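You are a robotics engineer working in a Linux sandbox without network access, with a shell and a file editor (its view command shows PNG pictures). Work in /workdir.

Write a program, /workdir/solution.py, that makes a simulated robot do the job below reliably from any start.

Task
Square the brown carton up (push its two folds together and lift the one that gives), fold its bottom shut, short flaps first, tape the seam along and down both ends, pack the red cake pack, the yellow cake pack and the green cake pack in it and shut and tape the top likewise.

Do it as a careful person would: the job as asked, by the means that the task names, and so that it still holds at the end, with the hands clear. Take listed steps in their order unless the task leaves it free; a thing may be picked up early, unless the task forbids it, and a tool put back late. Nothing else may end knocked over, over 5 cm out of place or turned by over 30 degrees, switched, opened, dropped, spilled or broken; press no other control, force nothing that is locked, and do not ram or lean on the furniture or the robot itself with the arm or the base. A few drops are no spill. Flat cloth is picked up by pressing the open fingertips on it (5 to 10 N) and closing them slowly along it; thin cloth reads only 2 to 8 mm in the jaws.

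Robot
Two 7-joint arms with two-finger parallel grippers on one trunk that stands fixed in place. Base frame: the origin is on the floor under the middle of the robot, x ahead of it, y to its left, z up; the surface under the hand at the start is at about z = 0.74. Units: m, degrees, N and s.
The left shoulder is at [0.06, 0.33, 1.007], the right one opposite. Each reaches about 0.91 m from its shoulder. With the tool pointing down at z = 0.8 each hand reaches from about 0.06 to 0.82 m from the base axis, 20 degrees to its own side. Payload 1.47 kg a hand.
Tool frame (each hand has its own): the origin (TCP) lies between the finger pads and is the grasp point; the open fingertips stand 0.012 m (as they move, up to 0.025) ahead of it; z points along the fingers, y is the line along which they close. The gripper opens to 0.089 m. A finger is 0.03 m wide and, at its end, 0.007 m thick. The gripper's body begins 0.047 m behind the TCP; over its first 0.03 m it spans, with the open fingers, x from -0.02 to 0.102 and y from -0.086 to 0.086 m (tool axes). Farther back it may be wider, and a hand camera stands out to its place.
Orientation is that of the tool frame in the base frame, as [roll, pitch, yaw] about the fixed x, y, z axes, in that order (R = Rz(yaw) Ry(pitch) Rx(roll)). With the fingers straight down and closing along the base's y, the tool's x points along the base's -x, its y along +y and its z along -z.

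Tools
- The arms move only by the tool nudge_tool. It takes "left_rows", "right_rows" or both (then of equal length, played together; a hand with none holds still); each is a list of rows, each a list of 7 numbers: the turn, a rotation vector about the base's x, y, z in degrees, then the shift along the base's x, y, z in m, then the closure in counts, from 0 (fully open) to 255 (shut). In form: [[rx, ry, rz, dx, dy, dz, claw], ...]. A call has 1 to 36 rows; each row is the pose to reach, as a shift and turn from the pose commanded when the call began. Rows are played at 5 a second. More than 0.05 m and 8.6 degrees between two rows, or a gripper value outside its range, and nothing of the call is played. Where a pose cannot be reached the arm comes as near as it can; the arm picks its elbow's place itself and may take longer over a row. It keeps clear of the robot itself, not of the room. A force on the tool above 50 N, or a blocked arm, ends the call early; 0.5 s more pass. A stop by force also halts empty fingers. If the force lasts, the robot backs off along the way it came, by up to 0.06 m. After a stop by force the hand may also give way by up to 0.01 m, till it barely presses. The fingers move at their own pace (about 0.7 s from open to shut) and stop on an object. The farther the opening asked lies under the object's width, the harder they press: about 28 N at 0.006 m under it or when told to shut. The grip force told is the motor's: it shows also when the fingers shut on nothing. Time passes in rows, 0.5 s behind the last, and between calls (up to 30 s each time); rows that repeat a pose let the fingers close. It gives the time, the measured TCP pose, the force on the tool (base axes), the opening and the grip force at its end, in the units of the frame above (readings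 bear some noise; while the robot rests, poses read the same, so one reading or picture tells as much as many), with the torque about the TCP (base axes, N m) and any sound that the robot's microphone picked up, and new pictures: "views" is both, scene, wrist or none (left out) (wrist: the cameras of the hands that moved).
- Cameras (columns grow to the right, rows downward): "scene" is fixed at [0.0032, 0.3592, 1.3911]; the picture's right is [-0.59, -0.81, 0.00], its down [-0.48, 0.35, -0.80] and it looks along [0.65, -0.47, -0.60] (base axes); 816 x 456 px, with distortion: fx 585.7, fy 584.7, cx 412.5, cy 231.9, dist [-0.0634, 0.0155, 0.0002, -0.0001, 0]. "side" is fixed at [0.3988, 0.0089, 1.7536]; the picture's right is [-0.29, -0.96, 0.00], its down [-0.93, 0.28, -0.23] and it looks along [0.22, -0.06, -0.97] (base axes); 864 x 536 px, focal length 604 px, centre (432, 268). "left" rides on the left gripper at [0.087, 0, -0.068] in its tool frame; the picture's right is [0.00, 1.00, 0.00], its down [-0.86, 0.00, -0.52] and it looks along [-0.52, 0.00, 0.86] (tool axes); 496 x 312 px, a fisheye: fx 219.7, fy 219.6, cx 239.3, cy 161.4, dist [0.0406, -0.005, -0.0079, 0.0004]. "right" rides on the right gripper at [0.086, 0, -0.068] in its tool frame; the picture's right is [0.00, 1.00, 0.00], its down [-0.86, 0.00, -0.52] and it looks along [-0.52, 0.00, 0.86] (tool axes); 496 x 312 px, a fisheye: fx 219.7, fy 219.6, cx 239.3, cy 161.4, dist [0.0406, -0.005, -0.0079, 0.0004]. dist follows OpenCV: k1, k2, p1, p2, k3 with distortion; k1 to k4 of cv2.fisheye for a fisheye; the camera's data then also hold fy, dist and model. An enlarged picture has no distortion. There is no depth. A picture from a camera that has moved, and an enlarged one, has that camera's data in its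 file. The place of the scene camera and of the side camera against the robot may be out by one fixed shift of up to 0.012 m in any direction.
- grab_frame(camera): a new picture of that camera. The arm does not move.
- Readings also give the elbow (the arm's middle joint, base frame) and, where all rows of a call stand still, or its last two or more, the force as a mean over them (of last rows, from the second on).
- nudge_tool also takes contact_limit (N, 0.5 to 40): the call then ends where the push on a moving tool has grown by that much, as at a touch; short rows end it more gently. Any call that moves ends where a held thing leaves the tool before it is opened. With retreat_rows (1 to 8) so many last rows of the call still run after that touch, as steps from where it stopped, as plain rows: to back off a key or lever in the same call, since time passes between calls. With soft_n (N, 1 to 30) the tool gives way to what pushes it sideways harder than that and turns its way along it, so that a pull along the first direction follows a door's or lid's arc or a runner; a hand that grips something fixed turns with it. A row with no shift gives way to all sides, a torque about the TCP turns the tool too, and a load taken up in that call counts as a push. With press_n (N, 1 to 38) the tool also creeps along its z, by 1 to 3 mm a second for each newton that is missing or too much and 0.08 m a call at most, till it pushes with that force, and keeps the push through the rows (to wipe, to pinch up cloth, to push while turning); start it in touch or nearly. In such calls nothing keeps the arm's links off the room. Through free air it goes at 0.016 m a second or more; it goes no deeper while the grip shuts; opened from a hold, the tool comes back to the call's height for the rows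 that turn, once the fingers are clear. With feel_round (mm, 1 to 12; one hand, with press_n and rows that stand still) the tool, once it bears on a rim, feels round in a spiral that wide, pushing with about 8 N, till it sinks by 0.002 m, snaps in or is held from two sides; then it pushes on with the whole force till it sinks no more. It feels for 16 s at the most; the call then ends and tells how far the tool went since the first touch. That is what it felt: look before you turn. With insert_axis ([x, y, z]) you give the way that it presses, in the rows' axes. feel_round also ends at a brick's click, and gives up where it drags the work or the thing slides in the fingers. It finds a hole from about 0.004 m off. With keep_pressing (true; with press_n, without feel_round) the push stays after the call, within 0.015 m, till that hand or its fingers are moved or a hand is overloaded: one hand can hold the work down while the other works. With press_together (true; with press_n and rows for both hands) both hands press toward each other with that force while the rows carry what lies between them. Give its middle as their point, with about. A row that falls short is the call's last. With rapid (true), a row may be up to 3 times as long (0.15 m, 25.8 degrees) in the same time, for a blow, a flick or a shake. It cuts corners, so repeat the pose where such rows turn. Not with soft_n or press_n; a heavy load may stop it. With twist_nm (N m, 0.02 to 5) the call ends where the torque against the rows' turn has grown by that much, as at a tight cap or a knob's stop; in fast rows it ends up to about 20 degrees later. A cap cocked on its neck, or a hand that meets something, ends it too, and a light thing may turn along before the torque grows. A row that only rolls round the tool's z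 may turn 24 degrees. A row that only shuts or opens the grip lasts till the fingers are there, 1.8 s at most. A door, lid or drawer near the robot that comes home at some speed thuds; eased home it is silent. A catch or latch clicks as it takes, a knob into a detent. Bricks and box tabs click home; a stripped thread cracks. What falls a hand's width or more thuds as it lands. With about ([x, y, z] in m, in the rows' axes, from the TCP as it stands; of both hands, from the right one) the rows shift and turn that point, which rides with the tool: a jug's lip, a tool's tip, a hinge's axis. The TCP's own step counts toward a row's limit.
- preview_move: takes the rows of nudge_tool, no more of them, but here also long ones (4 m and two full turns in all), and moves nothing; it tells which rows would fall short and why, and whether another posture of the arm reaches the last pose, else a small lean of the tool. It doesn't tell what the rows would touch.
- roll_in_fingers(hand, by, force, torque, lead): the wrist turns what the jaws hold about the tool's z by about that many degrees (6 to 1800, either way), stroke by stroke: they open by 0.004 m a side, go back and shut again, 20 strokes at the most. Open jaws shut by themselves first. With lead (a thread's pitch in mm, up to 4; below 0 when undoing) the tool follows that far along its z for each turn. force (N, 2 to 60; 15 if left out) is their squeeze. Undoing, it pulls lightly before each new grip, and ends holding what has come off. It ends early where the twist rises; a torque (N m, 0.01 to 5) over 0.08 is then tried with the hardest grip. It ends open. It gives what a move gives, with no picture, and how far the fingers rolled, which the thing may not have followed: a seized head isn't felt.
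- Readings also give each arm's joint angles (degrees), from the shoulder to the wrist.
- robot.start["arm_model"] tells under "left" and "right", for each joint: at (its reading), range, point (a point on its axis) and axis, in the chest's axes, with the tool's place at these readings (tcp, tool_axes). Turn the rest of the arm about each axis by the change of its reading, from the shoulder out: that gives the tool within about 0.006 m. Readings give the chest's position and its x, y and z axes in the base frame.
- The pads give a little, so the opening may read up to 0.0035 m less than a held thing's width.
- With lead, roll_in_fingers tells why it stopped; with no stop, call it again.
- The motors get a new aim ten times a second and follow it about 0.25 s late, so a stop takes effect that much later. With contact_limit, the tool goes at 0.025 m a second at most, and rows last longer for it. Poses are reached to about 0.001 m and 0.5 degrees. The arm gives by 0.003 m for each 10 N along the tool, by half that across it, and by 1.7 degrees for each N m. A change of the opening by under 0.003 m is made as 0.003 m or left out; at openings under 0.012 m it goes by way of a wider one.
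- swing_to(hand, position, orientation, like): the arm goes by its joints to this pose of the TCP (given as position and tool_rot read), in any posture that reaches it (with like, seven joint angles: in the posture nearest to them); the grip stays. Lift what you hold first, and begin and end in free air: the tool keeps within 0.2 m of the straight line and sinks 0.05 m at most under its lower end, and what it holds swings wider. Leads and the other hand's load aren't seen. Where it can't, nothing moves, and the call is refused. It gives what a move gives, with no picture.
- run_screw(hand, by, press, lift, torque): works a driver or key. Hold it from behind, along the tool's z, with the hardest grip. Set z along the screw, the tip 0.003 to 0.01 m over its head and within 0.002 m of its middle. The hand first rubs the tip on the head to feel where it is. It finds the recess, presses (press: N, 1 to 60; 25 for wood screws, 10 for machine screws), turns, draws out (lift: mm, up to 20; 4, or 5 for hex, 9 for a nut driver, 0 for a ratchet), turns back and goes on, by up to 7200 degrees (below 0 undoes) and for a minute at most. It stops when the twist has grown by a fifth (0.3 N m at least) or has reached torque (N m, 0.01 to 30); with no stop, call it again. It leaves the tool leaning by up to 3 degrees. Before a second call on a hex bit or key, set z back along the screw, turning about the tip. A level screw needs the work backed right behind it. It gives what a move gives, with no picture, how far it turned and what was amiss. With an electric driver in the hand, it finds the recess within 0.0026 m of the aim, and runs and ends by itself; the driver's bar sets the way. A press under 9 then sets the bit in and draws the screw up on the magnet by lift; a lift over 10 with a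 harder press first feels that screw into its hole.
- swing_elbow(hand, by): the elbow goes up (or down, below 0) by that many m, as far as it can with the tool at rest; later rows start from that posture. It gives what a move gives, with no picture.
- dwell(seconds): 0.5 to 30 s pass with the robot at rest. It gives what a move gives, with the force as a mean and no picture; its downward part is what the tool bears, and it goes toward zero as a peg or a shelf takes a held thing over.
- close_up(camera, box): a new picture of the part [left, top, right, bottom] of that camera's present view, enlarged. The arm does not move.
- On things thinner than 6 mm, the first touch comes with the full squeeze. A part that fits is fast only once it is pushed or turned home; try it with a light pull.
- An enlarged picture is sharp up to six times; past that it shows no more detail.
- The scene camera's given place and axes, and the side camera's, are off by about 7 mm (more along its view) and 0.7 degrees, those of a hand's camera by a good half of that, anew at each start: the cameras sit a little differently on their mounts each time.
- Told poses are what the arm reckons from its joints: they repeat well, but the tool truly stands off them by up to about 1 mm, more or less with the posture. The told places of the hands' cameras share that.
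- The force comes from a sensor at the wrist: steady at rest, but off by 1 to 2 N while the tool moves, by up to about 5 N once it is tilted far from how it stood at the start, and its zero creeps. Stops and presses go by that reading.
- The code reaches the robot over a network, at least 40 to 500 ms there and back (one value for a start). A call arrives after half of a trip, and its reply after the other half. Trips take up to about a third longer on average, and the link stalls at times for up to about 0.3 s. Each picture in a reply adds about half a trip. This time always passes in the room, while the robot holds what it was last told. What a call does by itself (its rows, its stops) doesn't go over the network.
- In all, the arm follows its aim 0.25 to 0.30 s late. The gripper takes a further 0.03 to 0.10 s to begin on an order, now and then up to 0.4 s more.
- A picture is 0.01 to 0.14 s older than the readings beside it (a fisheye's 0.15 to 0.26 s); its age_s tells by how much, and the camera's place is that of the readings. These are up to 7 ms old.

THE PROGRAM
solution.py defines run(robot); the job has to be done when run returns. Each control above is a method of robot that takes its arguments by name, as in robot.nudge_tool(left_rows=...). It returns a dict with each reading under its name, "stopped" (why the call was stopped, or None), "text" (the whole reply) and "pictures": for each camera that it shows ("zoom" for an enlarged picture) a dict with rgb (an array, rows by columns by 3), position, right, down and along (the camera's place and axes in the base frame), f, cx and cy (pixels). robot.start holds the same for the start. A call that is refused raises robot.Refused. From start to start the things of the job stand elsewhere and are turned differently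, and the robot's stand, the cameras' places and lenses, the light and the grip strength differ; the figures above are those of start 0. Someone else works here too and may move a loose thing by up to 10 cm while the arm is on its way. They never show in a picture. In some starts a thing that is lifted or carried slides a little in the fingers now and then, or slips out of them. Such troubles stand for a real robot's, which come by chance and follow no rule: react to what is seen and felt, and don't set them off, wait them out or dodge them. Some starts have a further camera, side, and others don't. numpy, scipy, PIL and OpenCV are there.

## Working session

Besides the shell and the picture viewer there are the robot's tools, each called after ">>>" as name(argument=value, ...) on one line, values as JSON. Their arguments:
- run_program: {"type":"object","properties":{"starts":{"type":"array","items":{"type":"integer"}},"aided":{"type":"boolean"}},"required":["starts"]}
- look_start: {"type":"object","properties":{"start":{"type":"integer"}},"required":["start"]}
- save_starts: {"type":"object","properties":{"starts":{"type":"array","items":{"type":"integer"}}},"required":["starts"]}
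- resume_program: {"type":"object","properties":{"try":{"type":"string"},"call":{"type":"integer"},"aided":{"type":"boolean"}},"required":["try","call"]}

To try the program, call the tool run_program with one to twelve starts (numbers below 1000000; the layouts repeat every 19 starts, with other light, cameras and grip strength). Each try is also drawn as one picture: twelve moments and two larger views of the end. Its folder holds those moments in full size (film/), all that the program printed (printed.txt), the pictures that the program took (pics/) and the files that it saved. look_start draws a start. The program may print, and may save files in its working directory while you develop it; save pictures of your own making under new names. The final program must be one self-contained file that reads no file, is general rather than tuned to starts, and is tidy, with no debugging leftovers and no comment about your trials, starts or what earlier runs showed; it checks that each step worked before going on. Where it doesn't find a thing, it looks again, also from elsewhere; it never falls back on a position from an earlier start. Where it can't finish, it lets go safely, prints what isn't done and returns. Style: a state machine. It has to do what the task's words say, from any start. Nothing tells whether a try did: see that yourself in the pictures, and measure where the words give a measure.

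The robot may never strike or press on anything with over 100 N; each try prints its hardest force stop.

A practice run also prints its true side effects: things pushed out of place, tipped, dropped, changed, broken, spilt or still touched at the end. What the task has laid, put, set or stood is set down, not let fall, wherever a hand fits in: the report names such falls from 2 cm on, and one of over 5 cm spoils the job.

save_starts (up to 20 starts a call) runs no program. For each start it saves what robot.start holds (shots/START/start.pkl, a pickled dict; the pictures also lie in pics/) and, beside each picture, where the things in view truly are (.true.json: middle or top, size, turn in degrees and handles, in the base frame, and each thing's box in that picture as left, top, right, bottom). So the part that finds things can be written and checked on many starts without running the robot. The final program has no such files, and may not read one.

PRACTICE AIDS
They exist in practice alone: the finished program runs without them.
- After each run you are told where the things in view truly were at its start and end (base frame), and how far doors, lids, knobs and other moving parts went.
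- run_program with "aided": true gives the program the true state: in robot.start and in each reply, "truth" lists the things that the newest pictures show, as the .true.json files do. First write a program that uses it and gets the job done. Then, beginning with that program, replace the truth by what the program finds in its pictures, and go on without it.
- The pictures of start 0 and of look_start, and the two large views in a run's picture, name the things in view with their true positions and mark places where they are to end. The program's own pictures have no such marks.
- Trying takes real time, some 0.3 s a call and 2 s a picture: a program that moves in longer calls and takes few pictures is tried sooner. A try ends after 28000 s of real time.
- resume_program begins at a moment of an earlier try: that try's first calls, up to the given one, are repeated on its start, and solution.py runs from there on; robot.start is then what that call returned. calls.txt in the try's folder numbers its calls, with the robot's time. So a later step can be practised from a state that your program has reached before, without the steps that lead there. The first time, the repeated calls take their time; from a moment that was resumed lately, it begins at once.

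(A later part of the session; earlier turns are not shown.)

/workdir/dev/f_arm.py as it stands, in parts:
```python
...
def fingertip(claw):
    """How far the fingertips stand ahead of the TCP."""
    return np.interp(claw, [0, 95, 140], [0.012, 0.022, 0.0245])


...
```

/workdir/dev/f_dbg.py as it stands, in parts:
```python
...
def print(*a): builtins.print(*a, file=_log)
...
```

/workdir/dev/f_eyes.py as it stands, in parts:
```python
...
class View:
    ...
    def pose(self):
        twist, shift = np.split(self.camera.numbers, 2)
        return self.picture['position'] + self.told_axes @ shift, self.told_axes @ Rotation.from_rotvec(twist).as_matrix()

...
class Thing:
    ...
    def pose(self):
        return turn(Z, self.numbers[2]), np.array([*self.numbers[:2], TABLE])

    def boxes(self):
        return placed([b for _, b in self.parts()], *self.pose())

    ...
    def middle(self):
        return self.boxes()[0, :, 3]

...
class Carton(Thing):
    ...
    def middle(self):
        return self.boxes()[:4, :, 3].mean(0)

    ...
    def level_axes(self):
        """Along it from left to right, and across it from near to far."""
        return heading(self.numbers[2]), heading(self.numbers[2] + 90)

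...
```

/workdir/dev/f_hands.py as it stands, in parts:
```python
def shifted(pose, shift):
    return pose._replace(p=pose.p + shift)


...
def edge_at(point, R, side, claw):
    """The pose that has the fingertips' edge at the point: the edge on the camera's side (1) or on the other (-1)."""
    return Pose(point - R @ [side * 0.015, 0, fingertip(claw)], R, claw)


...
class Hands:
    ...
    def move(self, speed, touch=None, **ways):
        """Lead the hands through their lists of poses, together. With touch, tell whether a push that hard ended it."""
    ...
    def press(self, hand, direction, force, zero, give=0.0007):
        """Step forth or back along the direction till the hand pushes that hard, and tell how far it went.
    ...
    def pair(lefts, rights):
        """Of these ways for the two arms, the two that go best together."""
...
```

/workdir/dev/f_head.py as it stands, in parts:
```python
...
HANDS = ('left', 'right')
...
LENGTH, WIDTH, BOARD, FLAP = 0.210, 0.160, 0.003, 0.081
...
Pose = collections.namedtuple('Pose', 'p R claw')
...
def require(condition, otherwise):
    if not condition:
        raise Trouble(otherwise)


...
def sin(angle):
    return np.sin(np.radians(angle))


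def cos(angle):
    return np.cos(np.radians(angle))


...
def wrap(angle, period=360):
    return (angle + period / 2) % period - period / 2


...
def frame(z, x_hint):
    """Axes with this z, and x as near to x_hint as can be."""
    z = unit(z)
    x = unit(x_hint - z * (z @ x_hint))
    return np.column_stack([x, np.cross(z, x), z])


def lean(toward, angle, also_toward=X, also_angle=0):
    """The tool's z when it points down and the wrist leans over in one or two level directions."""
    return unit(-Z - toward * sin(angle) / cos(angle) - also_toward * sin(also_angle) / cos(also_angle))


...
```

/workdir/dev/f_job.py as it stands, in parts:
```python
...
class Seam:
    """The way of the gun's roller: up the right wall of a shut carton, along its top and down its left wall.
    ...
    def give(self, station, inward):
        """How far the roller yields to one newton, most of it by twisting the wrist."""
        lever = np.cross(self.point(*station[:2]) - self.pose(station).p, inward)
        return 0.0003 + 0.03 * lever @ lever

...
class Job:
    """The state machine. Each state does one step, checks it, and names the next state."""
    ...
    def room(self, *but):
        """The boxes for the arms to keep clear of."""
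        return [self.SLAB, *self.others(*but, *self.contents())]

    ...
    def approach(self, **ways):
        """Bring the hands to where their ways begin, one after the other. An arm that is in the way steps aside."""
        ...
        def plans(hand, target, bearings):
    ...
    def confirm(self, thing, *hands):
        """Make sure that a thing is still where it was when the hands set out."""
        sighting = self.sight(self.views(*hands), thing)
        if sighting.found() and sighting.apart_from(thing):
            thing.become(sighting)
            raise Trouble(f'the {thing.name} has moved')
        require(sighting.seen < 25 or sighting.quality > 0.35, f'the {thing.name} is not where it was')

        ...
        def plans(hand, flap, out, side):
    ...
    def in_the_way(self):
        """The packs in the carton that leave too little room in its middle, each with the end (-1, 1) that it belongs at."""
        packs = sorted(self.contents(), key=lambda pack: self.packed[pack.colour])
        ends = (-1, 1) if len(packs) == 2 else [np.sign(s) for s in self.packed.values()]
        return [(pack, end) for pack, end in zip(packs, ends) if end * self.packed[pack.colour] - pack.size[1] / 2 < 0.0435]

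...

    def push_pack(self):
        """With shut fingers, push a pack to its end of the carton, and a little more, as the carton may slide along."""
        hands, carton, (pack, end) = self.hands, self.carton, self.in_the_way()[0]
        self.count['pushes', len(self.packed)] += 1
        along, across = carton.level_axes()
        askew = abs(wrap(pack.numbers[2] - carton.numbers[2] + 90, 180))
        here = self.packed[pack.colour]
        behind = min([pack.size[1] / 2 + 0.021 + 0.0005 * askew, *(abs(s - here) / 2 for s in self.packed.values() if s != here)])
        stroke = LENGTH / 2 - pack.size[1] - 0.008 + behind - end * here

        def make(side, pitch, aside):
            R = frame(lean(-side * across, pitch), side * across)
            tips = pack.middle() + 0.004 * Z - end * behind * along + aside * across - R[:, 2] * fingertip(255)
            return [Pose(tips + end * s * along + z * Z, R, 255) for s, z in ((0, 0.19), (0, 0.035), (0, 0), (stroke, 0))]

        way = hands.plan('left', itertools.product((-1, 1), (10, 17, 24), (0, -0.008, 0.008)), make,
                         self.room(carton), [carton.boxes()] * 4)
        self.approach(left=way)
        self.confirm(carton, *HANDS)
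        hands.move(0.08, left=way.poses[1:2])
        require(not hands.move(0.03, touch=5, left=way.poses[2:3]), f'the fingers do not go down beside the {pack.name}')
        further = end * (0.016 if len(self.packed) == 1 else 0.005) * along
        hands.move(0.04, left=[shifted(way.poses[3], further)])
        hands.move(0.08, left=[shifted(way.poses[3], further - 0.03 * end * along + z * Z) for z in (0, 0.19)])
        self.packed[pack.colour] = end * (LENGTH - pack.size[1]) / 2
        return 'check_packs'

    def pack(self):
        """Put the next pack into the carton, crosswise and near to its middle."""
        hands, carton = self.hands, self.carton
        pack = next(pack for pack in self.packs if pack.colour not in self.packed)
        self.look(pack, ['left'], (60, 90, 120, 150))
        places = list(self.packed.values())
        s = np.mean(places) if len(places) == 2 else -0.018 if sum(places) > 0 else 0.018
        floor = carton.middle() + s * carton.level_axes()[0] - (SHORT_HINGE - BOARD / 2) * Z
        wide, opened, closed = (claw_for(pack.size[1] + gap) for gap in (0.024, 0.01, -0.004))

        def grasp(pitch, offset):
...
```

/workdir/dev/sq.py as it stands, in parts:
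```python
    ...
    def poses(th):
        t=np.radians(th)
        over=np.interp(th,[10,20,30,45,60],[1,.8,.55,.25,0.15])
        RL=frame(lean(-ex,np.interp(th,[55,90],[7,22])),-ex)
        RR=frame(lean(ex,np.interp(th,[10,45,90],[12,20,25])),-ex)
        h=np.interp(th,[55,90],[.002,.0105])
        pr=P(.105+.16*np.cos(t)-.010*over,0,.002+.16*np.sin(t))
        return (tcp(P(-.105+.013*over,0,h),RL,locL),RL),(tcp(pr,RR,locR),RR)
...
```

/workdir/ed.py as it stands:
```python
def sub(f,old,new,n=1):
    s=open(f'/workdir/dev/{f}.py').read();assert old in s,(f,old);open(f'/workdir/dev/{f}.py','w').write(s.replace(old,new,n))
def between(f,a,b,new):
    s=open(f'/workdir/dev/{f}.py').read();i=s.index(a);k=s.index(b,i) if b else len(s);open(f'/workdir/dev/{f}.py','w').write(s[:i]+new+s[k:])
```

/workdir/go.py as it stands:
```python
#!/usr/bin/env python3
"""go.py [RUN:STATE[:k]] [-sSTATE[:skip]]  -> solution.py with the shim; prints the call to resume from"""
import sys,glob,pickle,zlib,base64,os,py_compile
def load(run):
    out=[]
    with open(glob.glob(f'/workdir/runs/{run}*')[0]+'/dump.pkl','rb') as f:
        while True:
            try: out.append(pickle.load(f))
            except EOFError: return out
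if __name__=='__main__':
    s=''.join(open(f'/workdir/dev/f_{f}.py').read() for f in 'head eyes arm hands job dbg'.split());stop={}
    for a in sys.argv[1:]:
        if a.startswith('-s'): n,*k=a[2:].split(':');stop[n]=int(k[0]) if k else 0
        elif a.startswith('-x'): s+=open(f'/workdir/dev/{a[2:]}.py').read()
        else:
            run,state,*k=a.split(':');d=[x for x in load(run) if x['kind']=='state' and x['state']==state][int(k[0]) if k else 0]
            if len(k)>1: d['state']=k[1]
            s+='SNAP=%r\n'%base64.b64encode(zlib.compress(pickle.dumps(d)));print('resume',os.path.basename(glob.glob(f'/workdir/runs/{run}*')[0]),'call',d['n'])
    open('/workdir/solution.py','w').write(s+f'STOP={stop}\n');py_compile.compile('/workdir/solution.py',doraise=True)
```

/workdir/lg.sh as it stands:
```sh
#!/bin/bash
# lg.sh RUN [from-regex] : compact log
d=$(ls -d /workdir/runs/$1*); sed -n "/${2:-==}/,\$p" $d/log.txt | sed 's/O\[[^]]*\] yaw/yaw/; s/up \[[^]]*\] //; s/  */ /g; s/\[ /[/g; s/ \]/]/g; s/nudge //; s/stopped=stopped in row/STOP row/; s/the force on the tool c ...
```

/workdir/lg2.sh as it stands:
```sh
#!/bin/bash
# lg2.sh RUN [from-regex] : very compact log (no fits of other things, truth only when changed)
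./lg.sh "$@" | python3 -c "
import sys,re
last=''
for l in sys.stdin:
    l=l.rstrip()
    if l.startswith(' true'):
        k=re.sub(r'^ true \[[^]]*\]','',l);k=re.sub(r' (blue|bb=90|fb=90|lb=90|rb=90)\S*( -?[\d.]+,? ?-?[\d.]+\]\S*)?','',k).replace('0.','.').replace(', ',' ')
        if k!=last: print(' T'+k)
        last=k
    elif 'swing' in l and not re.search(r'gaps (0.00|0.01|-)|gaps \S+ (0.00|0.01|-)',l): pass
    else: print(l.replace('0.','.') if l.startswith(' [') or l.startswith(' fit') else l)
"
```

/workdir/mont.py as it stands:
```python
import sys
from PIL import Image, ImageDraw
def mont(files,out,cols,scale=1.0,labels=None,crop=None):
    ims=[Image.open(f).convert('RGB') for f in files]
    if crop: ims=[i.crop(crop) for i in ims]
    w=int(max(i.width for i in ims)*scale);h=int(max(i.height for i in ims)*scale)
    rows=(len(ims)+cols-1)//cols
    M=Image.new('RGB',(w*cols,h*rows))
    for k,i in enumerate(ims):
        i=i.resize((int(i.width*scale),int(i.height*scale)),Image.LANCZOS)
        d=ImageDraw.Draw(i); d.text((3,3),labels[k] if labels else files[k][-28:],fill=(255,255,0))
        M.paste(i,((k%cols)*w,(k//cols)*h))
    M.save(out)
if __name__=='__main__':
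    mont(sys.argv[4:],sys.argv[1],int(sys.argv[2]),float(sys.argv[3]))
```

```bash
cd /workdir && python3 - <<'E'
from ed import *
between('f_job',"    def push_pack(self):","    def pack(self):",'''    def push_pack(self):
        """One hand pushes a pack to its end of the carton with shut fingers, while the other backs that wall."""
        hands, carton, (pack, end) = self.hands, self.carton, self.in_the_way()[0]
        self.count['pushes', len(self.packed)] += 1
        (along, across), here, room = carton.level_axes(), self.packed[pack.colour], self.room(carton)
        out, (pusher, backer) = end * along, HANDS[::int(end)]
        askew = abs(wrap(pack.numbers[2] - carton.numbers[2] + 90, 180))
        behind = min([pack.size[1] / 2 + 0.021 + 0.0003 * askew,
                      *(abs(s - here) / 2 for s in self.packed.values() if s != here)])
        stroke = LENGTH / 2 - pack.size[1] - 0.002 + behind - end * here

        def push(side, pitch):
            R = frame(lean(-side * across, pitch), side * across)
            tips = pack.middle() + 0.004 * Z - behind * out - R[:, 2] * fingertip(255)
            return [Pose(tips + s * out + z * Z, R, 255) for s, z in ((0, 0.19), (0, 0.035), (0, 0), (stroke, 0))]

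        def back(raised, side, aside):
            R = frame(-out * cos(raised) - Z * sin(raised), side * Z)
            wall = carton.middle() + (LENGTH / 2 + BOARD) * out + aside * across
            return [edge_at(wall + gap * out + z * Z, R, side, 85) for gap, z in ((0.045, 0.03), (0.002, 0))]

        ways = {pusher: hands.plans(pusher, itertools.product((-1, 1), (5, 11, 17, 24)), push, room, [carton.boxes()] * 4),
                backer: hands.plans(backer, itertools.product((25, 35, 45, 55), (-1, 1), (0, -0.02, 0.02)), back, room,
                                    [carton.boxes()] * 2)}
        ways = hands.pair(ways['left'], ways['right'])
        self.approach(**ways)
        self.confirm(carton, *HANDS)
        hands.move(0.08, **{h: ways[h].poses[1:2] for h in HANDS})
        above, _, beside, pushed = ways[pusher].poses
        require(not hands.move(0.03, touch=5, **{pusher: [beside]}), f'the fingers do not go down beside the {pack.name}')
        hands.move(0.03, touch=5, **{pusher: [pushed]})
        hands.move(0.08, **{pusher: [shifted(hands.aim[pusher], z * Z - 0.025 * out) for z in (0, 0.19)],
                            backer: ways[backer].poses[:1]})
        self.packed[pack.colour] = end * (LENGTH - pack.size[1]) / 2
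        return 'check_packs'

''')
E
./go.py 043:push_pack:0 -stake_gun -srecover
```

```text
resume 043_start0 call 397
```

>>> resume_program(try="043_start0", call=397, aided=true)

```text
start 0: the program ran to its end; ended at 975 s after 171 calls; force stops 0; side effects: none; picture: runs/045_start0/film.png
truly, at the start (base frame, m): brown carton middle [0.583, -0.168, 0.742], turned -117.0 degrees; red cake pack middle [0.583, 0.136, 0.759], turned -107.0 degrees; brown carton inside top [0.547, -0.15, 0.823], turned -117.0 degrees; yellow cake pack middle [0.624, 0.28, 0.759], turned -2.0 degrees; green cake pack middle [0.728, 0.133, 0.759], turned 178.0 degrees; brown carton back bottom flap middle [0.433, -0.271, 0.751], turned to 0.0 degrees (shut 90.0, open 0.0); brown carton right bottom flap middle [0.425, -0.295, 0.745], turned to -0.0 degrees (shut 90.0, open 0.0); brown carton front bottom flap middle [0.506, -0.128, 0.742], turned to 0.0 degrees (shut 90.0, open 0.0); brown carton back wall middle [0.51, -0.31, 0.751], turned to 178.0 degrees (shut 90.0, open 0.0); brown carton left bottom flap middle [0.521, -0.108, 0.748], turned to 0.0 degrees (shut 90.0, open 0.0); brown carton left wall middle [0.594, -0.145, 0.748], turned to 2.0 degrees (shut 90.0, open 0.0); brown carton back top flap middle [0.587, -0.349, 0.751], turned to 0.0 degrees (shut 90.0, open 0.0); brown carton front top flap middle [0.66, -0.207, 0.742], turned to 0.0 degrees (shut 90.0, open 0.0); brown carton left top flap middle [0.668, -0.183, 0.748], turned to 0.0 degrees (shut 90.0, open 0.0)
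truly, at the end (base frame, m): brown carton middle [0.575, -0.097, 0.787], turned -70.0 degrees; red cake pack middle [0.527, -0.197, 0.766], turned -159.0 degrees; brown carton inside top [0.498, -0.126, 0.748], turned -70.0 degrees; yellow cake pack middle [0.472, -0.054, 0.766], turned 21.0 degrees; green cake pack middle [0.499, -0.127, 0.766], turned -160.0 degrees; brown carton front top flap middle [0.544, -0.109, 0.858], turned to 52.5 degrees (shut 90.0, open 0.0); brown carton back top flap middle [0.452, -0.144, 0.858], turned to 52.6 degrees (shut 90.0, open 0.0); brown carton left top flap middle [0.475, -0.064, 0.831], turned to 87.6 degrees (shut 90.0, open 0.0); brown carton right top flap middle [0.521, -0.188, 0.831], turned to 87.6 degrees (shut 90.0, open 0.0); brown carton back wall middle [0.421, -0.155, 0.787], turned to 90.4 degrees (shut 90.0, open 0.0); brown carton left wall middle [0.461, -0.026, 0.787], turned to 89.6 degrees (shut 90.0, open 0.0); brown carton front bottom flap middle [0.537, -0.111, 0.742], turned to 90.0 degrees (shut 90.0, open 0.0); brown carton right wall middle [0.535, -0.226, 0.787], turned to 89.6 degrees (shut 90.0, open 0.0); brown carton back bottom flap middle [0.46, -0.141, 0.742], turned to 90.0 degrees (shut 90.0, open 0.0); brown carton left bottom flap middle [0.475, -0.064, 0.745], turned to 89.7 degrees (shut 90.0, open 0.0); brown carton right bottom flap middle [0.521, -0.188, 0.745], turned to 89.7 degrees (shut 90.0, open 0.0)
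truly, parts that move: brown carton back bottom flap turns from 90 (shut) to 0 (open) degrees: 0 at the start, 0 to 90.2 on the way, 90 at the end; brown carton right bottom flap turns from 90 (shut) to 0 (open) degrees: -0 at the start, -0 to 89.9 on the way, 89.7 at the end; brown carton front bottom flap turns from 90 (shut) to 0 (open) degrees: 0 at the start, 0 to 90.2 on the way, 90 at the end; brown carton back wall turns from 90 (shut) to 0 (open) degrees: 178 at the start, 90.4 to 178 on the way, 90.4 at the end; brown carton left bottom flap turns from 90 (shut) to 0 (open) degrees: 0 at the start, 0 to 89.9 on the way, 89.7 at the end; brown carton left wall turns from 90 (shut) to 0 (open) degrees: 2 at the start, 2 to 89.6 on the way, 89.6 at the end; brown carton back top flap turns from 90 (shut) to 0 (open) degrees: 0 at the start, -28.7 to 90.3 on the way, 52.6 at the end; brown carton front top flap turns from 90 (shut) to 0 (open) degrees: 0 at the start, -19.5 to 90.3 on the way, 52.5 at the end
```

```bash
cd /workdir && ./lg2.sh 045 | grep -v 'fit Gun\|fit green' | cut -c1-170 | head -120
```

```text
== push_pack call 397 t=0 cpu=0
 plan left (1, 17) [0.5 1.5 1.5 1.5] [74. 22. -28. 91. -6. 63. 72.]
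 plan right (55, -1, -0.02) [1.3 1.5 1.5 1.5] [138. -31. -143. 110. 14. 62. 54.]
 [400] t=665 R[.54 -.299 .827] F[1.1 -.2 -.2] w.0595 g0
 [403] t=670 L[.478 -.1 .982] F[.8 -.3 .] w.0000 g22
 T C[.497 -.126 .787] yaw -69.7 tilt .0 th 89.6 bt=-29 ft=-20 red[.502 -.142 .765]-159 yellow[.624 .28 .759]-2 green[.728 .133 .759]178
 fit Carton[.496 -.126][-69.4 89.5 -.7 1.9 -33.5 -19.2] q.90/143
 [407] t=676 L[.477 -.101 .827] F[1.2 -.3 -.1] w.0000 g22 R[.525 -.259 .796] F[.9 -.4 -.4] w.0595 g0
 [408] t=678 L[.477 -.102 .793] F[.7 . .4] w.0000 g22
 [409] t=682 L[.501 -.164 .793] F[1.1 . .] w.0000 g22 STOP row 13 (left hand): touch
 [410] t=686 L[.492 -.14 .983] F[1.3 -.2 -.1] w.0000 g22 R[.54 -.3 .826] F[1. -.2 -.2] w.0595 g0
== check_packs call 410 t=686 cpu=1
 [413] t=690 L[.497 -.05 1.071] F[1.3 -.4 .3] w.0888 g0
 [416] t=695 R[.496 -.204 1.071] F[. -.1 -.3] w.0888 g0
 T C[.498 -.127 .787] yaw -69.7 tilt .1 th 89.6 bt=-29 ft=-20 red[.527 -.198 .766]-159 yellow[.624 .28 .759]-2 green[.728 .133 .759]178
 fit yellow[.624 .279 -182.664] q.89/39
 fit Carton[.497 -.128][-69.5 9.3 .7 2.9 -29.6 -18.8] q.87/330
 fit red[.525 -.199 21.386] q.83/60
== pack call 419 t=696 cpu=5
 fit Carton[.499 -.132][-68.6 9.5 .7 2.9 -25.8 -18.8] q.86/80
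 fit yellow[.622 .279 -181.721] q.89/41
 plan left (1, 24, 0.012) [0.5 1.5 1.5 1.5] [67. 24. -19. 89. -17. 61. 78.]
 [427] t=712 L[.634 .278 .866] F[1. -.3 -.1] w.0797 g0
 fit yellow[.624 .279 -1.936] q.89/39
 [430] t=716 L[.635 .278 .815] F[.7 -.1 .] w.0797 g0
 [431] t=718 L[.635 .278 .775] F[1.1 -.3 -.8] w.0797 g0
 [432] t=720 L[.634 .278 .775] F[1.3 -.3 .2] w.0547 g12
 [433] t=722 L[.634 .279 .875] F[1.1 .2 -2.4] w.0547 g12
 T C[.498 -.127 .787] yaw -69.7 tilt .1 th 89.6 bt=-29 ft=-20 red[.527 -.198 .766]-159 yellow[.493 -.109 .967]20 green[.728 .133 .759]178
 fit Carton[.496 -.126][-69.6 89. .1 .9 2.5 -19.6] q.91/206
 feel [-0.001 0.003 -2.621] q0.65/15
 [444] t=738 L[.501 -.106 .985] F[1.1 -.1 -2.1] w.0545 g12
 [445] t=747 L[.501 -.106 .783] F[.9 -.2 -1.7] w.0545 g12 STOP row 36 (left hand): touch
 [446] t=748 L[.501 -.106 .783] F[1.1 -.3 .1] w.0660 g0
 [447] t=751 L[.5 -.107 .985] F[.9 -.3 -.3] w.0660 g0
== check_packs call 447 t=751 cpu=9
 [450] t=756 L[.497 -.051 1.07] F[1.2 -.3 .1] w.0888 g0
 T C[.498 -.127 .787] yaw -69.7 tilt .1 th 89.6 bt=-29 ft=-20 red[.527 -.198 .766]-159 yellow[.492 -.112 .765]21 green[.728 .133 .759]178
 fit Carton[.497 -.127][-69.6 9.2 .9 2.7 -29.8 -18.8] q.86/312
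 fit red[.525 -.199 21.102] q.80/59
 fit yellow[.491 -.112 21.387] q.84/91
== push_pack call 454 t=759 cpu=13
 plan left (55, -1, -0.02) [1.3 1.5 1.5 1.5] [108. 15. -70. 143. 93. 29. 68.]
 plan right (1, 11) [0.5 1.2 1.5 1.5] [74. -11. -50. 125. -12. 52. 10.]
 [459] t=771 L[.416 .032 .826] F[1.2 .1 -.5] w.0588 g0
 [463] t=778 R[.503 -.157 .983] F[-.2 .2 .] w.0000 g22
 fit Carton[.498 -.126][-69.4 89.8 .9 -1. -33.3 -19.8] q.78/149
 [467] t=783 L[.432 -.008 .795] F[1.5 -.4 -.2] w.0588 g0 R[.503 -.158 .828] F[-.4 .3 -.2] w.0000 g23
 [468] t=785 R[.503 -.157 .793] F[-.3 .3 -.2] w.0000 g22
 [469] t=788 R[.48 -.095 .793] F[-.3 .1 -.2] w.0000 g22 STOP row 13 (right hand): touch
 [470] t=793 L[.417 .033 .826] F[.9 -.4 -.3] w.0588 g0 R[.489 -.119 .983] F[-.4 .1 -.2] w.0000 g22
== check_packs call 470 t=793 cpu=14
 [474] t=799 R[.497 -.204 1.071] F[-.1 .2 -.3] w.0888 g0
 [480] t=808 L[.497 -.05 1.071] F[.6 -.1 -.1] w.0888 g0
 T C[.497 -.126 .787] yaw -69.8 tilt .0 th 89.6 bt=-29 ft=-20 red[.526 -.197 .766]-159 yellow[.472 -.053 .766]21 green[.728 .133 .759]178
 fit Carton[.497 -.126][-69.6 9.2 .8 2.6 -29.7 -19.2] q.85/306
 fit red[.525 -.198 21.444] q.81/58
 fit yellow[.47 -.053 2.886] q.72/56
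== pack call 483 t=809 cpu=17
 fit Carton[.496 -.132][-69.5 89.9 .8 .2 -29.9 -19.2] q.96/135
 plan left (1, 12, -0.012) [0.6 1.5 1.5 1.4] [78. 32. -37. 79. 8. 70. 64.]
 [489] t=823 L[.714 .134 .866] F[.9 -.2 -.3] w.0799 g0
 [492] t=826 L[.715 .134 .815] F[.8 -.1 .] w.0799 g0
 [493] t=829 L[.715 .134 .775] F[.9 . .2] w.0799 g0
 [494] t=831 L[.715 .134 .775] F[.4 .1 .3] w.0547 g11
 [495] t=833 L[.715 .134 .875] F[.8 -.4 -2.3] w.0547 g11
 T C[.497 -.126 .787] yaw -69.8 tilt .0 th 89.6 bt=-29 ft=-20 red[.526 -.197 .766]-159 yellow[.472 -.053 .766]21 green[.498 -.125 .967]-160
 fit Carton[.496 -.125][-69.5 89.5 -.3 .8 -14.7 -19.8] q.84/220
 feel [0.002 -0.005 -5.47] q0.56/20
 [506] t=847 L[.486 -.131 .978] F[.9 -.3 -1.8] w.0547 g11
 [507] t=856 L[.487 -.129 .785] F[1. -.3 -1.7] w.0545 g11 STOP row 35 (left hand): touch
 [508] t=857 L[.487 -.13 .785] F[1.1 -.3 -.2] w.0665 g0
 [509] t=861 L[.487 -.129 .977] F[.6 -.1 .] w.0665 g0
== check_packs call 509 t=861 cpu=21
 [512] t=865 L[.496 -.049 1.07] F[1. -.2 .2] w.0888 g0
 T C[.497 -.126 .787] yaw -69.8 tilt .0 th 89.6 bt=-29 ft=-20 red[.526 -.197 .766]-159 yellow[.472 -.053 .766]21 green[.498 -.126 .766]-160
 fit Carton[.497 -.128][-69.5 9.5 .5 2.6 -29.6 -19.5] q.86/294
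 fit red[.526 -.198 21.122] q.69/49
 fit yellow[.469 -.053 21.553] q.62/42
== fold_short call 516 t=868 cpu=24
 fit Carton[.497 -.127][-69.5 9.2 .7 2.7 -29.5 -19.6] q.86/285
 plan left (20, 20, 0, 0) [1.5 1.5 1.5 1.5] [122. 30. -92. 129. 60. 50. 105.]
 plan right (20, 20, 0, 0) [1.5 1.5 1.5 1.5] [56. 28. -66. 109. 44. 76. 43.]
 [524] t=884 L[.444 .014 .905] F[.7 -.2 .1] w.0103 g0
 [527] t=889 R[.548 -.268 .906] F[.6 . -.4] w.0108 g0
 fit Carton[.496 -.127][-69.7 89.6 .7 2.7 -26.9 -17.6] q.81/209
 [531] t=895 L[.478 -.077 .837] F[2.1 .3 3.8] w.0103 g0 R[.516 -.177 .837] F[.7 -.2 3.7] w.0108 g0
 [533] t=905 L[.468 -.05 .975] F[.7 .2 .] w.0103 g0 R[.525 -.203 .976] F[.4 -.2 -.3] w.0108 g0
== fold_long call 533 t=905 cpu=29
 [535] t=909 R[.497 -.26 1.049] F[.2 .1 -.2] w.0888 g0
 [537] t=912 L[.497 .007 1.048] F[1. -.1 .1] w.0888 g0
 T C[.497 -.126 .787] yaw -7.0 tilt .0 th 89.6 bt=-29 ft=-20 lt=68 rt=68 red[.526 -.197 .766]-160 yellow[.472 -.053 .766]20 green[.498 -.126 .766]-160
 fit Carton[.496 -.126][-69.5 89.6 65.2 65.4 -29.1 -18.8] q.85/318
 plan left (40, 30, -0.02) [1.2 1.5 1.5 1.5] [7. 23. 68. 123. -85. 56. -41.]
 plan right (0, 8, 1, 0.045) [0.6 1.5 1.5 1.5] [42. 23. -22. 90. 9. 77. -2.]
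 plan right (0, 0, 0) [0.6 1.5 1.5 1.5] [38. 31. -15. 86. 9. 64. 0.]
 [546] swing left [-. 14. 75. 121. -73. 53. -5.] -> [7. 23. 68. 123. -85. 56. -41.] 1.2s gaps .001 .108
 [547] t=927 L[.345 -.152 .912] F[.5 .1 .] w.0000 g23
 T C[.498 -.126 .787] yaw -69.8 tilt .1 th 89.6 bt=-29 ft=-20 lt=68 rt=68 red[.527 -.198 .766]-159 yellow[.472 -.054 .766]21 green[.499 -.127 .766]-160
 fit Carton[.499 -.127][-69.7 9.3 64.7 64.6 -27. -2.] q.94/248
 [554] t=937 R[.54 -.111 .839] F[1.7 .7 3.2] w.0888 g1
 [555] t=942 L[.452 -.114 .868] F[-2.7 -1.2 5.3] w.0000 g22
 [556] t=945 R[.555 -.105 .953] F[-.1 -.2 -.4] w.0888 g0
 [557] t=946 L[.454 -.113 .864] F[-2.9 -.4 5.2] w.0000 g23
 [558] t=946 L[.454 -.113 .862] F[-1.7 -1.5 5.2] w.0000 g23
 [559] t=947 L[.454 -.113 .861] F[-2.5 1.1 9.6] w.0000 g22
 [562] swing right [38. 25. -5. 86. 8. 46. .] -> [38. 31. -15. 86. 9. 64. .] 2.0s gaps .007 .085
 [563] t=956 R[.609 -.063 .901] F[-.2 . -.2] w.0108 g0
 [564] t=960 R[.509 -.101 .862] F[1.3 .4 3.] w.0108 g0
 [565] t=961 R[.509 -.101 .86] F[1.1 -.2 4.7] w.0108 g0
 [566] t=962 R[.509 -.101 .86] F[.5 -.5 6.6] w.0108 g0
 [568] t=975 L[.398 -.132 .974] F[.8 .2 .5] w.0000 g23 R[.564 -.08 .974] F[-.3 .1 -.5] w.0108 g0
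== take_gun call 568 t=975 cpu=33
== end call 568 t=975 cpu=33 Carton[0.496 -0.126][-69.5 89.6 87. 87. 50. 50.] q0.00/0 red[0.526 -0.198 21.122] q0.69/49 yellow[0.469 -0.053 21.553] q0.62/42 green[0.497 -
```

```bash
cd /workdir; ./go.py 045:take_gun:0 -srecover -stake_gun:1
```

```text
resume 045_start0 call 568
```

>>> resume_program(try="045_start0", call=568, aided=true)

```text
start 0: the program ran to its end; ended at 1148 s after 117 calls; force stops 0; side effects: none; picture: runs/046_start0/film.png
truly, at the start (base frame, m): brown carton middle [0.583, -0.168, 0.742], turned -117.0 degrees; red cake pack middle [0.583, 0.136, 0.759], turned -107.0 degrees; brown carton inside top [0.547, -0.15, 0.823], turned -117.0 degrees; yellow cake pack middle [0.624, 0.28, 0.759], turned -2.0 degrees; green cake pack middle [0.728, 0.133, 0.759], turned 178.0 degrees; brown carton back bottom flap middle [0.433, -0.271, 0.751], turned to 0.0 degrees (shut 90.0, open 0.0); brown carton right bottom flap middle [0.425, -0.295, 0.745], turned to -0.0 degrees (shut 90.0, open 0.0); brown carton front bottom flap middle [0.506, -0.128, 0.742], turned to 0.0 degrees (shut 90.0, open 0.0); brown carton back wall middle [0.51, -0.31, 0.751], turned to 178.0 degrees (shut 90.0, open 0.0); brown carton left bottom flap middle [0.521, -0.108, 0.748], turned to 0.0 degrees (shut 90.0, open 0.0); brown carton left wall middle [0.594, -0.145, 0.748], turned to 2.0 degrees (shut 90.0, open 0.0); brown carton back top flap middle [0.587, -0.349, 0.751], turned to 0.0 degrees (shut 90.0, open 0.0); brown carton front top flap middle [0.66, -0.207, 0.742], turned to 0.0 degrees (shut 90.0, open 0.0); brown carton left top flap middle [0.668, -0.183, 0.748], turned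 to 0.0 degrees (shut 90.0, open 0.0)
truly, at the end (base frame, m): brown carton middle [0.575, -0.098, 0.787], turned -70.0 degrees; red cake pack middle [0.528, -0.198, 0.766], turned -159.0 degrees; brown carton inside top [0.499, -0.127, 0.748], turned -70.0 degrees; yellow cake pack middle [0.473, -0.055, 0.766], turned 21.0 degrees; green cake pack middle [0.499, -0.127, 0.766], turned -160.0 degrees; brown carton right top flap middle [0.522, -0.189, 0.829], turned to 90.0 degrees (shut 90.0, open 0.0); brown carton left top flap middle [0.476, -0.065, 0.829], turned to 90.0 degrees (shut 90.0, open 0.0); brown carton right wall middle [0.536, -0.227, 0.787], turned to 89.6 degrees (shut 90.0, open 0.0); brown carton left wall middle [0.462, -0.027, 0.787], turned to 89.6 degrees (shut 90.0, open 0.0); brown carton front top flap middle [0.537, -0.112, 0.833], turned to 90.3 degrees (shut 90.0, open 0.0); brown carton back top flap middle [0.46, -0.142, 0.833], turned to 90.3 degrees (shut 90.0, open 0.0); brown carton right bottom flap middle [0.522, -0.189, 0.745], turned to 89.7 degrees (shut 90.0, open 0.0); brown carton left bottom flap middle [0.476, -0.065, 0.745], turned to 89.7 degrees (shut 90.0, open 0.0); brown carton back wall middle [0.422, -0.156, 0.787], turned to 90.4 degrees (shut 90.0, open 0.0); brown carton front bottom flap middle [0.537, -0.112, 0.742], turned to 90.0 degrees (shut 90.0, open 0.0); brown carton back bottom flap middle [0.46, -0.142, 0.742], turned to 90.0 degrees (shut 90.0, open 0.0)
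truly, parts that move: brown carton back bottom flap turns from 90 (shut) to 0 (open) degrees: 0 at the start, 0 to 90.2 on the way, 90 at the end; brown carton right bottom flap turns from 90 (shut) to 0 (open) degrees: -0 at the start, -0 to 89.9 on the way, 89.7 at the end; brown carton front bottom flap turns from 90 (shut) to 0 (open) degrees: 0 at the start, 0 to 90.2 on the way, 90 at the end; brown carton back wall turns from 90 (shut) to 0 (open) degrees: 178 at the start, 90.4 to 178 on the way, 90.4 at the end; brown carton left bottom flap turns from 90 (shut) to 0 (open) degrees: 0 at the start, 0 to 89.9 on the way, 89.7 at the end; brown carton left wall turns from 90 (shut) to 0 (open) degrees: 2 at the start, 2 to 89.6 on the way, 89.6 at the end; brown carton back top flap turns from 90 (shut) to 0 (open) degrees: 0 at the start, -28.7 to 90.3 on the way, 90.3 at the end; brown carton front top flap turns from 90 (shut) to 0 (open) degrees: 0 at the start, -19.5 to 90.3 on the way, 90.3 at the end
```

```bash
cd /workdir && ./lg2.sh 046 | cut -c1-170 | head -150
```

```text
== take_gun call 568 t=0 cpu=1
 [571] t=980 R[.496 -.261 1.048] F[.4 . -.2] w.0888 g0
 [574] t=985 L[.38 -.06 1.048] F[.6 -.4 .1] w.0888 g0
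 T C[.498 -.126 .787] yaw -69.6 tilt .1 th 89.6 bt=53 ft=52 lt=88 rt=88 red[.527 -.197 .766]-159 yellow[.472 -.054 .766]21 green[.499 -.127 .766]-160
 fit Gun[.684 -.484 -2.738] q.85/86
 fit Carton[.497 -.127][-69.5 89.9 87. 87. 54.6 51.2] q.95/328
 fit Carton[.495 -.129][-69.8 89.2 87. 87. 52.3 53.6] q.92/156
 fit Gun[.688 -.49 .583] q.83/104
 plan right () [1. 1.5 1.5 1.5] [-28. 24. -7. 127. -64. -31. 38.]
 [584] t=999 R[.613 -.508 .871] F[-1.1 .2 .6] w.0679 g0
 fit Gun[.689 -.491 .873] q.68/130
 [587] t=1002 R[.613 -.508 .825] F[-.8 .2 .3] w.0679 g0
 [588] t=1005 R[.612 -.508 .771] F[-1.2 .4 .6] w.0679 g0
 [589] t=1007 R[.612 -.509 .77] F[-1.1 .4 .6] w.0221 g28
 [590] t=1010 R[.613 -.508 .87] F[-.9 .5 -3.7] w.0221 g28
== tape call 590 t=1010 cpu=4
 feel [-0.001 -0.001 -0.169] q0.68/82
 plan left (0.06, -40, 50, 180) [0.3 1.5 1.5 1.5] [-27. 49. 63. 102. 11. 47. -94.]
 plan left (0.075, 45, 1) [1.5 1.5 1.5 1.5] [43. 18. -22. 112. -109. -39. -99.]
 fit Carton[.497 -.128][-69.7 89.9 87. 87. 5.9 52.3] q.96/111
 feel [-0.001 -0.001 -0.169] q0.50/83
 [609] t=1036 L[.466 -.043 .866] F[1.4 -2.3 7.6] w.0559 g0
 [610] t=1037 L[.466 -.044 .86] F[1. -1.2 8.5] w.0559 g0
 [611] t=1038 L[.466 -.044 .859] F[-.9 .9 16.8] w.0571 g3
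 [612] t=1039 L[.466 -.044 .859] F[-2.2 2.4 21.3] w.0571 g5
 [613] t=1042 R[.549 -.267 1.] F[-.4 -.2 -3.8] w.0221 g28
 [614] t=1043 R[.548 -.262 .999] F[.1 -1.9 -3.6] w.0221 g28
 [615] t=1044 R[.546 -.259 1.] F[.7 -3.7 -3.4] w.0221 g29 heard=rip
 [616] t=1045 R[.545 -.256 1.] F[1.2 -4.9 -4.] w.0221 g28
 [617] t=1046 R[.544 -.253 1.] F[1.7 -6.1 -3.1] w.0223 g27
 [618] t=1048 R[.544 -.253 1.045] F[1.5 -5.7 -4.5] w.0223 g28 heard=snap, rip
 [619] t=1049 R[.544 -.252 1.046] F[1.6 -6.2 -4.5] w.0223 g28
 [620] t=1051 R[.541 -.246 1.07] F[-.6 .1 -3.7] w.0221 g28
 [621] t=1052 R[.541 -.246 1.067] F[-.4 . -3.8] w.0221 g28
 [622] t=1053 R[.541 -.246 1.065] F[-.7 .3 -3.6] w.0221 g28
 [623] t=1054 R[.541 -.246 1.063] F[-.5 .2 -2.7] w.0221 g28
 [624] t=1055 R[.541 -.246 1.063] F[-.3 -.2 .9] w.0221 g27 heard=rip
 [625] t=1055 R[.541 -.246 1.063] F[-.2 -.3 3.9] w.0221 g28
 [626] t=1058 R[.519 -.189 1.064] F[-.5 -.7 4.3] w.0221 g27 heard=rip
 [627] t=1060 R[.497 -.128 1.062] F[-.5 -.5 3.3] w.0221 g28 heard=rip
 [628] t=1062 L[.461 -.031 .876] F[.6 -.1 .3] w.0547 g0 STOP row 4 (left hand): the held thing left the tool
 [629] t=1063 L[.458 -.023 .895] F[.6 .4 .] w.0547 g0
 [630] swing left [34. 19. -15. 124. -93. -37. -123.] -> [34. 5. -2. 129. -11. -4. -109.] 1.2s gaps -.004 .106
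 [634] swing left [-44. 38. 73. 111. 16. 53. -95.] -> [-27. 49. 63. 102. 11. 47. -94.] 2.0s gaps .012 .070
 [635] t=1073 L[.542 -.03 .902] F[.7 . .4] w.0108 g0
 [636] t=1074 L[.53 -.034 .865] F[1. .2 .4] w.0108 g0
 [637] t=1076 L[.53 -.034 .862] F[-.4 1.4 4.4] w.0108 g0
 [638] t=1077 L[.53 -.034 .862] F[-3.1 4.6 14.8] w.0113 g1
 [639] t=1078 L[.531 -.035 .861] F[-4.1 5.4 22.] w.0103 g2
 [640] t=1079 R[.497 -.127 1.062] F[-.6 .6 1.1] w.0221 g28 heard=rip
 [641] t=1080 R[.496 -.128 1.062] F[-.8 .7 3.4] w.0221 g28
 [642] t=1083 R[.467 -.052 1.052] F[-.7 -.3 3.4] w.0221 g28 heard=rip, rip
 [643] t=1086 R[.437 .03 1.034] F[-1.3 -.3 3.3] w.0221 g28 heard=rip, rip
 [644] t=1089 R[.411 .1 1.012] F[-1.4 .3 3.6] w.0221 g28 heard=rip
 [645] t=1091 R[.404 .12 .998] F[-1.4 . -3.3] w.0221 g28
 [646] t=1092 R[.405 .116 .998] F[-1.5 .1 -3.5] w.0221 g28
 [647] t=1094 R[.407 .112 .999] F[-1.8 1.7 -3.4] w.0221 g28
 [648] t=1095 R[.407 .109 .998] F[-2.6 3.7 -3.2] w.0221 g28
 [649] t=1096 R[.408 .108 .999] F[-3.1 4.7 -2.9] w.0221 g28 heard=rip
 [650] t=1096 R[.408 .106 1.] F[-3.2 5.4 -2.9] w.0223 g28
 [651] t=1097 R[.408 .105 1.] F[-3.3 5.7 -3.1] w.0223 g28
 [652] t=1099 R[.408 .105 .956] F[-3.3 5.4 -2.9] w.0223 g28 heard=rip, snap, rip
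 [653] t=1100 R[.409 .105 .956] F[-3.6 5.2 -3.3] w.0223 g28
 [654] t=1101 R[.409 .104 .956] F[-3.5 5.9 -3.3] w.0223 g28 heard=rip
 [655] t=1105 R[.388 .162 1.055] F[-1.3 .2 -3.8] w.0221 g28 heard=snap
 [656] t=1107 L[.541 -.03 .902] F[.7 -.3 .1] w.0096 g0
== return_gun call 656 t=1107 cpu=6
 [659] t=1112 L[.451 .45 1.02] F[.5 .3 .3] w.0888 g0
 plan right () [1.5 1. 1.5 1.5] [3. 17. -21. 124. 112. 18. -121.]
 T C[.499 -.127 .787] yaw -69.5 tilt .1 th 89.6 bt=90 ft=90 rt=90 red[.528 -.198 .766]-159 yellow[.473 -.055 .766]21 green[.499 -.127 .766]-160
 feel [-0.002 -0.001 0.846] q0.72/81
 [667] t=1125 R[.611 -.508 .784] F[-.9 .2 -3.6] w.0221 g28
 [668] t=1127 R[.61 -.508 .771] F[-1. .2 -2.3] w.0221 g28 STOP row 6 (right hand): touch
 [669] t=1128 R[.611 -.508 .771] F[-.9 .1 .4] w.0468 g0
 [670] t=1130 R[.611 -.508 .871] F[-1. .4 .4] w.0468 g0
== check_tape call 670 t=1130 cpu=6
 [675] t=1138 R[.559 -.292 1.021] F[.7 -.4 -.2] w.0888 g0
 T C[.499 -.127 .787] yaw -69.6 tilt .0 th 89.6 bt=90 ft=90 lt=90 rt=90 red[.528 -.198 .766]-159 yellow[.473 -.055 .766]21 green[.499 -.127 .766]-160
 fit Carton[.498 -.13][-69.4 9.1 9. 9. 91.6 9.5] q.88/285
taped [1 1 1 1 1 1 1 1 1 1 1 1 1 1 1 1 1 1]
The carton is packed, and taped at both ends.
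== end call 683 t=1147 cpu=7 Carton[0.498 -0.13][-69.4 90.1 90. 90. 91.6 90.5] q0.88/285 red[0.526 -0.198 21.122] q0.69/49 yellow[0.469 -0.053 21.553] q0.62/42 green[0.49
```

```bash
cd /workdir && grep -h 'heard' runs/040_start0/log.txt | sed 's/  */ /g' | cut -c1-150; ls runs/046_start0/pics | tail -4; python3 mont.py v/a.png 2 1.5 $(ls runs/046_start0/pics/*.png | sort -t/ -k4 -n | tail -2)
```

```text
 [212] nudge t=362 R[ 0.521 -0.261 1.126] F[ 1.1 -5.1 -3.7] w0.0221 g28 heard=rip
 [219] nudge t=370 R[ 0.518 -0.255 1.142] F[ 0.1 -0.1 3.2] w0.0221 g28 heard=rip
 [220] nudge t=372 R[ 0.498 -0.195 1.144] F[-0.5 -0.1 3.7] w0.0221 g28 heard=rip
 [221] nudge t=375 R[ 0.476 -0.135 1.141] F[-0.3 -0.5 4. ] w0.0221 g28 heard=rip
 [222] nudge t=377 L[ 0.444 -0.038 0.957] F[ 1.1 -0.9 0. ] w0.0545 g0 stopped=stopped in row 4 (left hand): the held thing left the tool; the commande
 [239] nudge t=404 R[ 0.449 -0.058 1.131] F[-0.8 -0.1 3.6] w0.0221 g28 heard=rip
 [240] nudge t=407 R[0.42 0.024 1.113] F[-1. -0.1 3.3] w0.0221 g28 heard=rip, rip
 [241] nudge t=410 R[0.395 0.094 1.091] F[-1.2 -0.3 3.5] w0.0221 g28 heard=rip
 [246] nudge t=416 R[0.392 0.101 1.079] F[-2.5 4.2 -3.4] w0.0221 g28 heard=rip
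 [249] nudge t=420 R[0.393 0.098 1.036] F[-3.2 6.3 -3. ] w0.0223 g28 heard=rip
 [250] nudge t=423 R[0.373 0.159 1.135] F[-1.3 0.5 -3.4] w0.0223 g28 heard=snap
751_left.json
751_left.png
752_right.json
752_right.png
```

View /workdir/v/a.png

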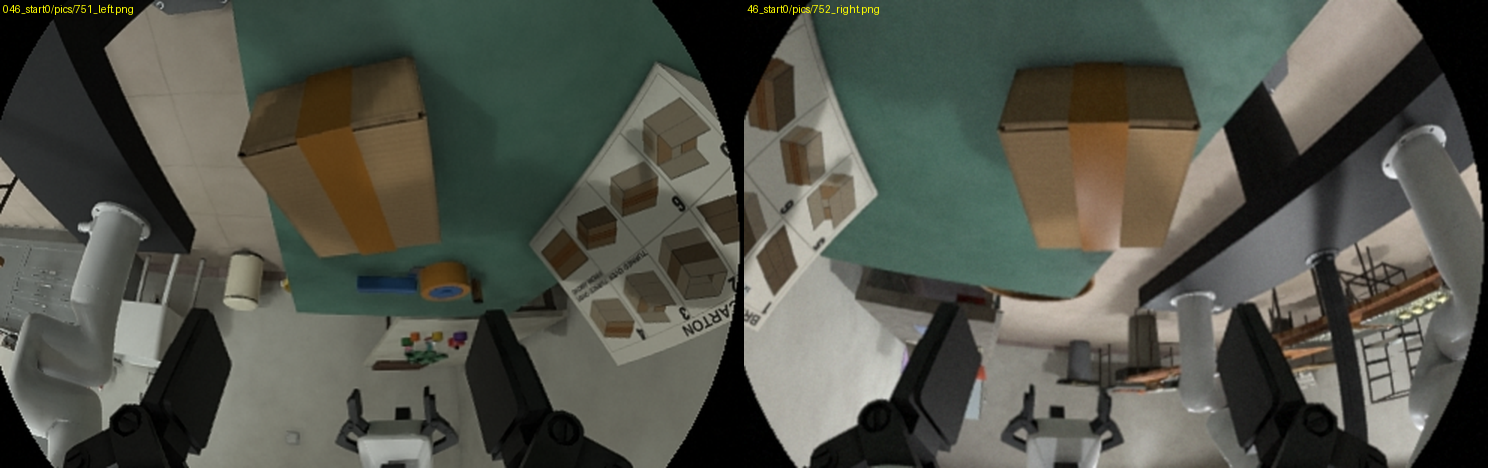

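```bash
cd /workdir && cat > dev/x2.py <<'E'
Seam.TAIL=0.070
_lay=Job.lay
def lay(self, seam, stations, inward, zero):
    if abs(inward[2])>.5: return _lay(self, seam, stations, inward, zero)
    hands=self.hands;hands.heard=''
    hands.press('right', inward, self.roller_force, zero, seam.give(stations[0], inward))
    print('WALL start',stations[0],hands.heard)
    depth=(hands.aim['right'].p - seam.pose(stations[0]).p) @ inward
    for st in np.linspace(stations[0],stations[1],17)[1:]:
        hands.heard=''
        hands.move(0.035, right=[shifted(seam.pose(st), depth * inward)])
        print('WALL z %.4f F %.1f'%(st[1],hands.push('right',inward,zero)),hands.heard)
Job.lay=lay
E
./go.py 046:tape:0 -srecover -sreturn_gun -xx2
```

```text
resume 046_start0 call 590
```

>>> resume_program(try="046_start0", call=590)

```text
start 0: the program ran to its end; ended at 1131 s after 98 calls; force stops 0; side effects: order gun is still touched; picture: runs/047_start0/film.png
truly, at the start (base frame, m): brown carton middle [0.583, -0.168, 0.742], turned -117.0 degrees; red cake pack middle [0.583, 0.136, 0.759], turned -107.0 degrees; brown carton inside top [0.547, -0.15, 0.823], turned -117.0 degrees; yellow cake pack middle [0.624, 0.28, 0.759], turned -2.0 degrees; green cake pack middle [0.728, 0.133, 0.759], turned 178.0 degrees; brown carton back bottom flap middle [0.433, -0.271, 0.751], turned to 0.0 degrees (shut 90.0, open 0.0); brown carton right bottom flap middle [0.425, -0.295, 0.745], turned to -0.0 degrees (shut 90.0, open 0.0); brown carton front bottom flap middle [0.506, -0.128, 0.742], turned to 0.0 degrees (shut 90.0, open 0.0); brown carton back wall middle [0.51, -0.31, 0.751], turned to 178.0 degrees (shut 90.0, open 0.0); brown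 carton left bottom flap middle [0.521, -0.108, 0.748], turned to 0.0 degrees (shut 90.0, open 0.0); brown carton left wall middle [0.594, -0.145, 0.748], turned to 2.0 degrees (shut 90.0, open 0.0); brown carton back top flap middle [0.587, -0.349, 0.751], turned to 0.0 degrees (shut 90.0, open 0.0); brown carton front top flap middle [0.66, -0.207, 0.742], turned to 0.0 degrees (shut 90.0, open 0.0); brown carton left top flap middle [0.668, -0.183, 0.748], turned to 0.0 degrees (shut 90.0, open 0.0)
truly, at the end (base frame, m): brown carton middle [0.575, -0.098, 0.787], turned -70.0 degrees; red cake pack middle [0.527, -0.198, 0.766], turned -159.0 degrees; blue tape gun middle [0.426, 0.066, 0.971], turned -68.0 degrees; brown carton front top flap middle [0.537, -0.112, 0.833], turned to 90.3 degrees (shut 90.0, open 0.0); brown carton left top flap middle [0.476, -0.064, 0.829], turned to 90.0 degrees (shut 90.0, open 0.0); brown carton left wall middle [0.461, -0.026, 0.787], turned to 89.6 degrees (shut 90.0, open 0.0); brown carton back top flap middle [0.46, -0.141, 0.833], turned to 90.2 degrees (shut 90.0, open 0.0); brown carton right top flap middle [0.521, -0.189, 0.829], turned to 90.0 degrees (shut 90.0, open 0.0); brown carton back wall middle [0.422, -0.155, 0.787], turned to 90.4 degrees (shut 90.0, open 0.0); brown carton right wall middle [0.535, -0.227, 0.787], turned to 89.6 degrees (shut 90.0, open 0.0); leaflet middle [0.931, -0.12, 0.873], turned -84.0 degrees
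truly, parts that move: brown carton back bottom flap turns from 90 (shut) to 0 (open) degrees: 0 at the start, 0 to 90 on the way, 90 at the end; brown carton right bottom flap turns from 90 (shut) to 0 (open) degrees: -0 at the start, -0 to 89.7 on the way, 89.7 at the end; brown carton front bottom flap turns from 90 (shut) to 0 (open) degrees: 0 at the start, 0 to 0 on the way, 0 at the end; brown carton back wall turns from 90 (shut) to 0 (open) degrees: 178 at the start, 90.4 to 178 on the way, 90.4 at the end; brown carton left bottom flap turns from 90 (shut) to 0 (open) degrees: 0 at the start, 0 to 0 on the way, 0 at the end; brown carton left wall turns from 90 (shut) to 0 (open) degrees: 2 at the start, 2 to 89.6 on the way, 89.6 at the end; brown carton back top flap turns from 90 (shut) to 0 (open) degrees: 0 at the start, 0 to 90.3 on the way, 90.2 at the end; brown carton front top flap turns from 90 (shut) to 0 (open) degrees: 0 at the start, 0 to 90.3 on the way, 90.3 at the end
```

```bash
cd /workdir && grep 'WALL\|heard' runs/047_start0/log.txt | sed 's/  */ /g' | awk '/WALL/{print; next} {print "    " $1, $NF, $(NF-1)}' | cut -c1-100 | paste - - - | column -t -s$'\t'
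```

```text
bash: column: command not found
```

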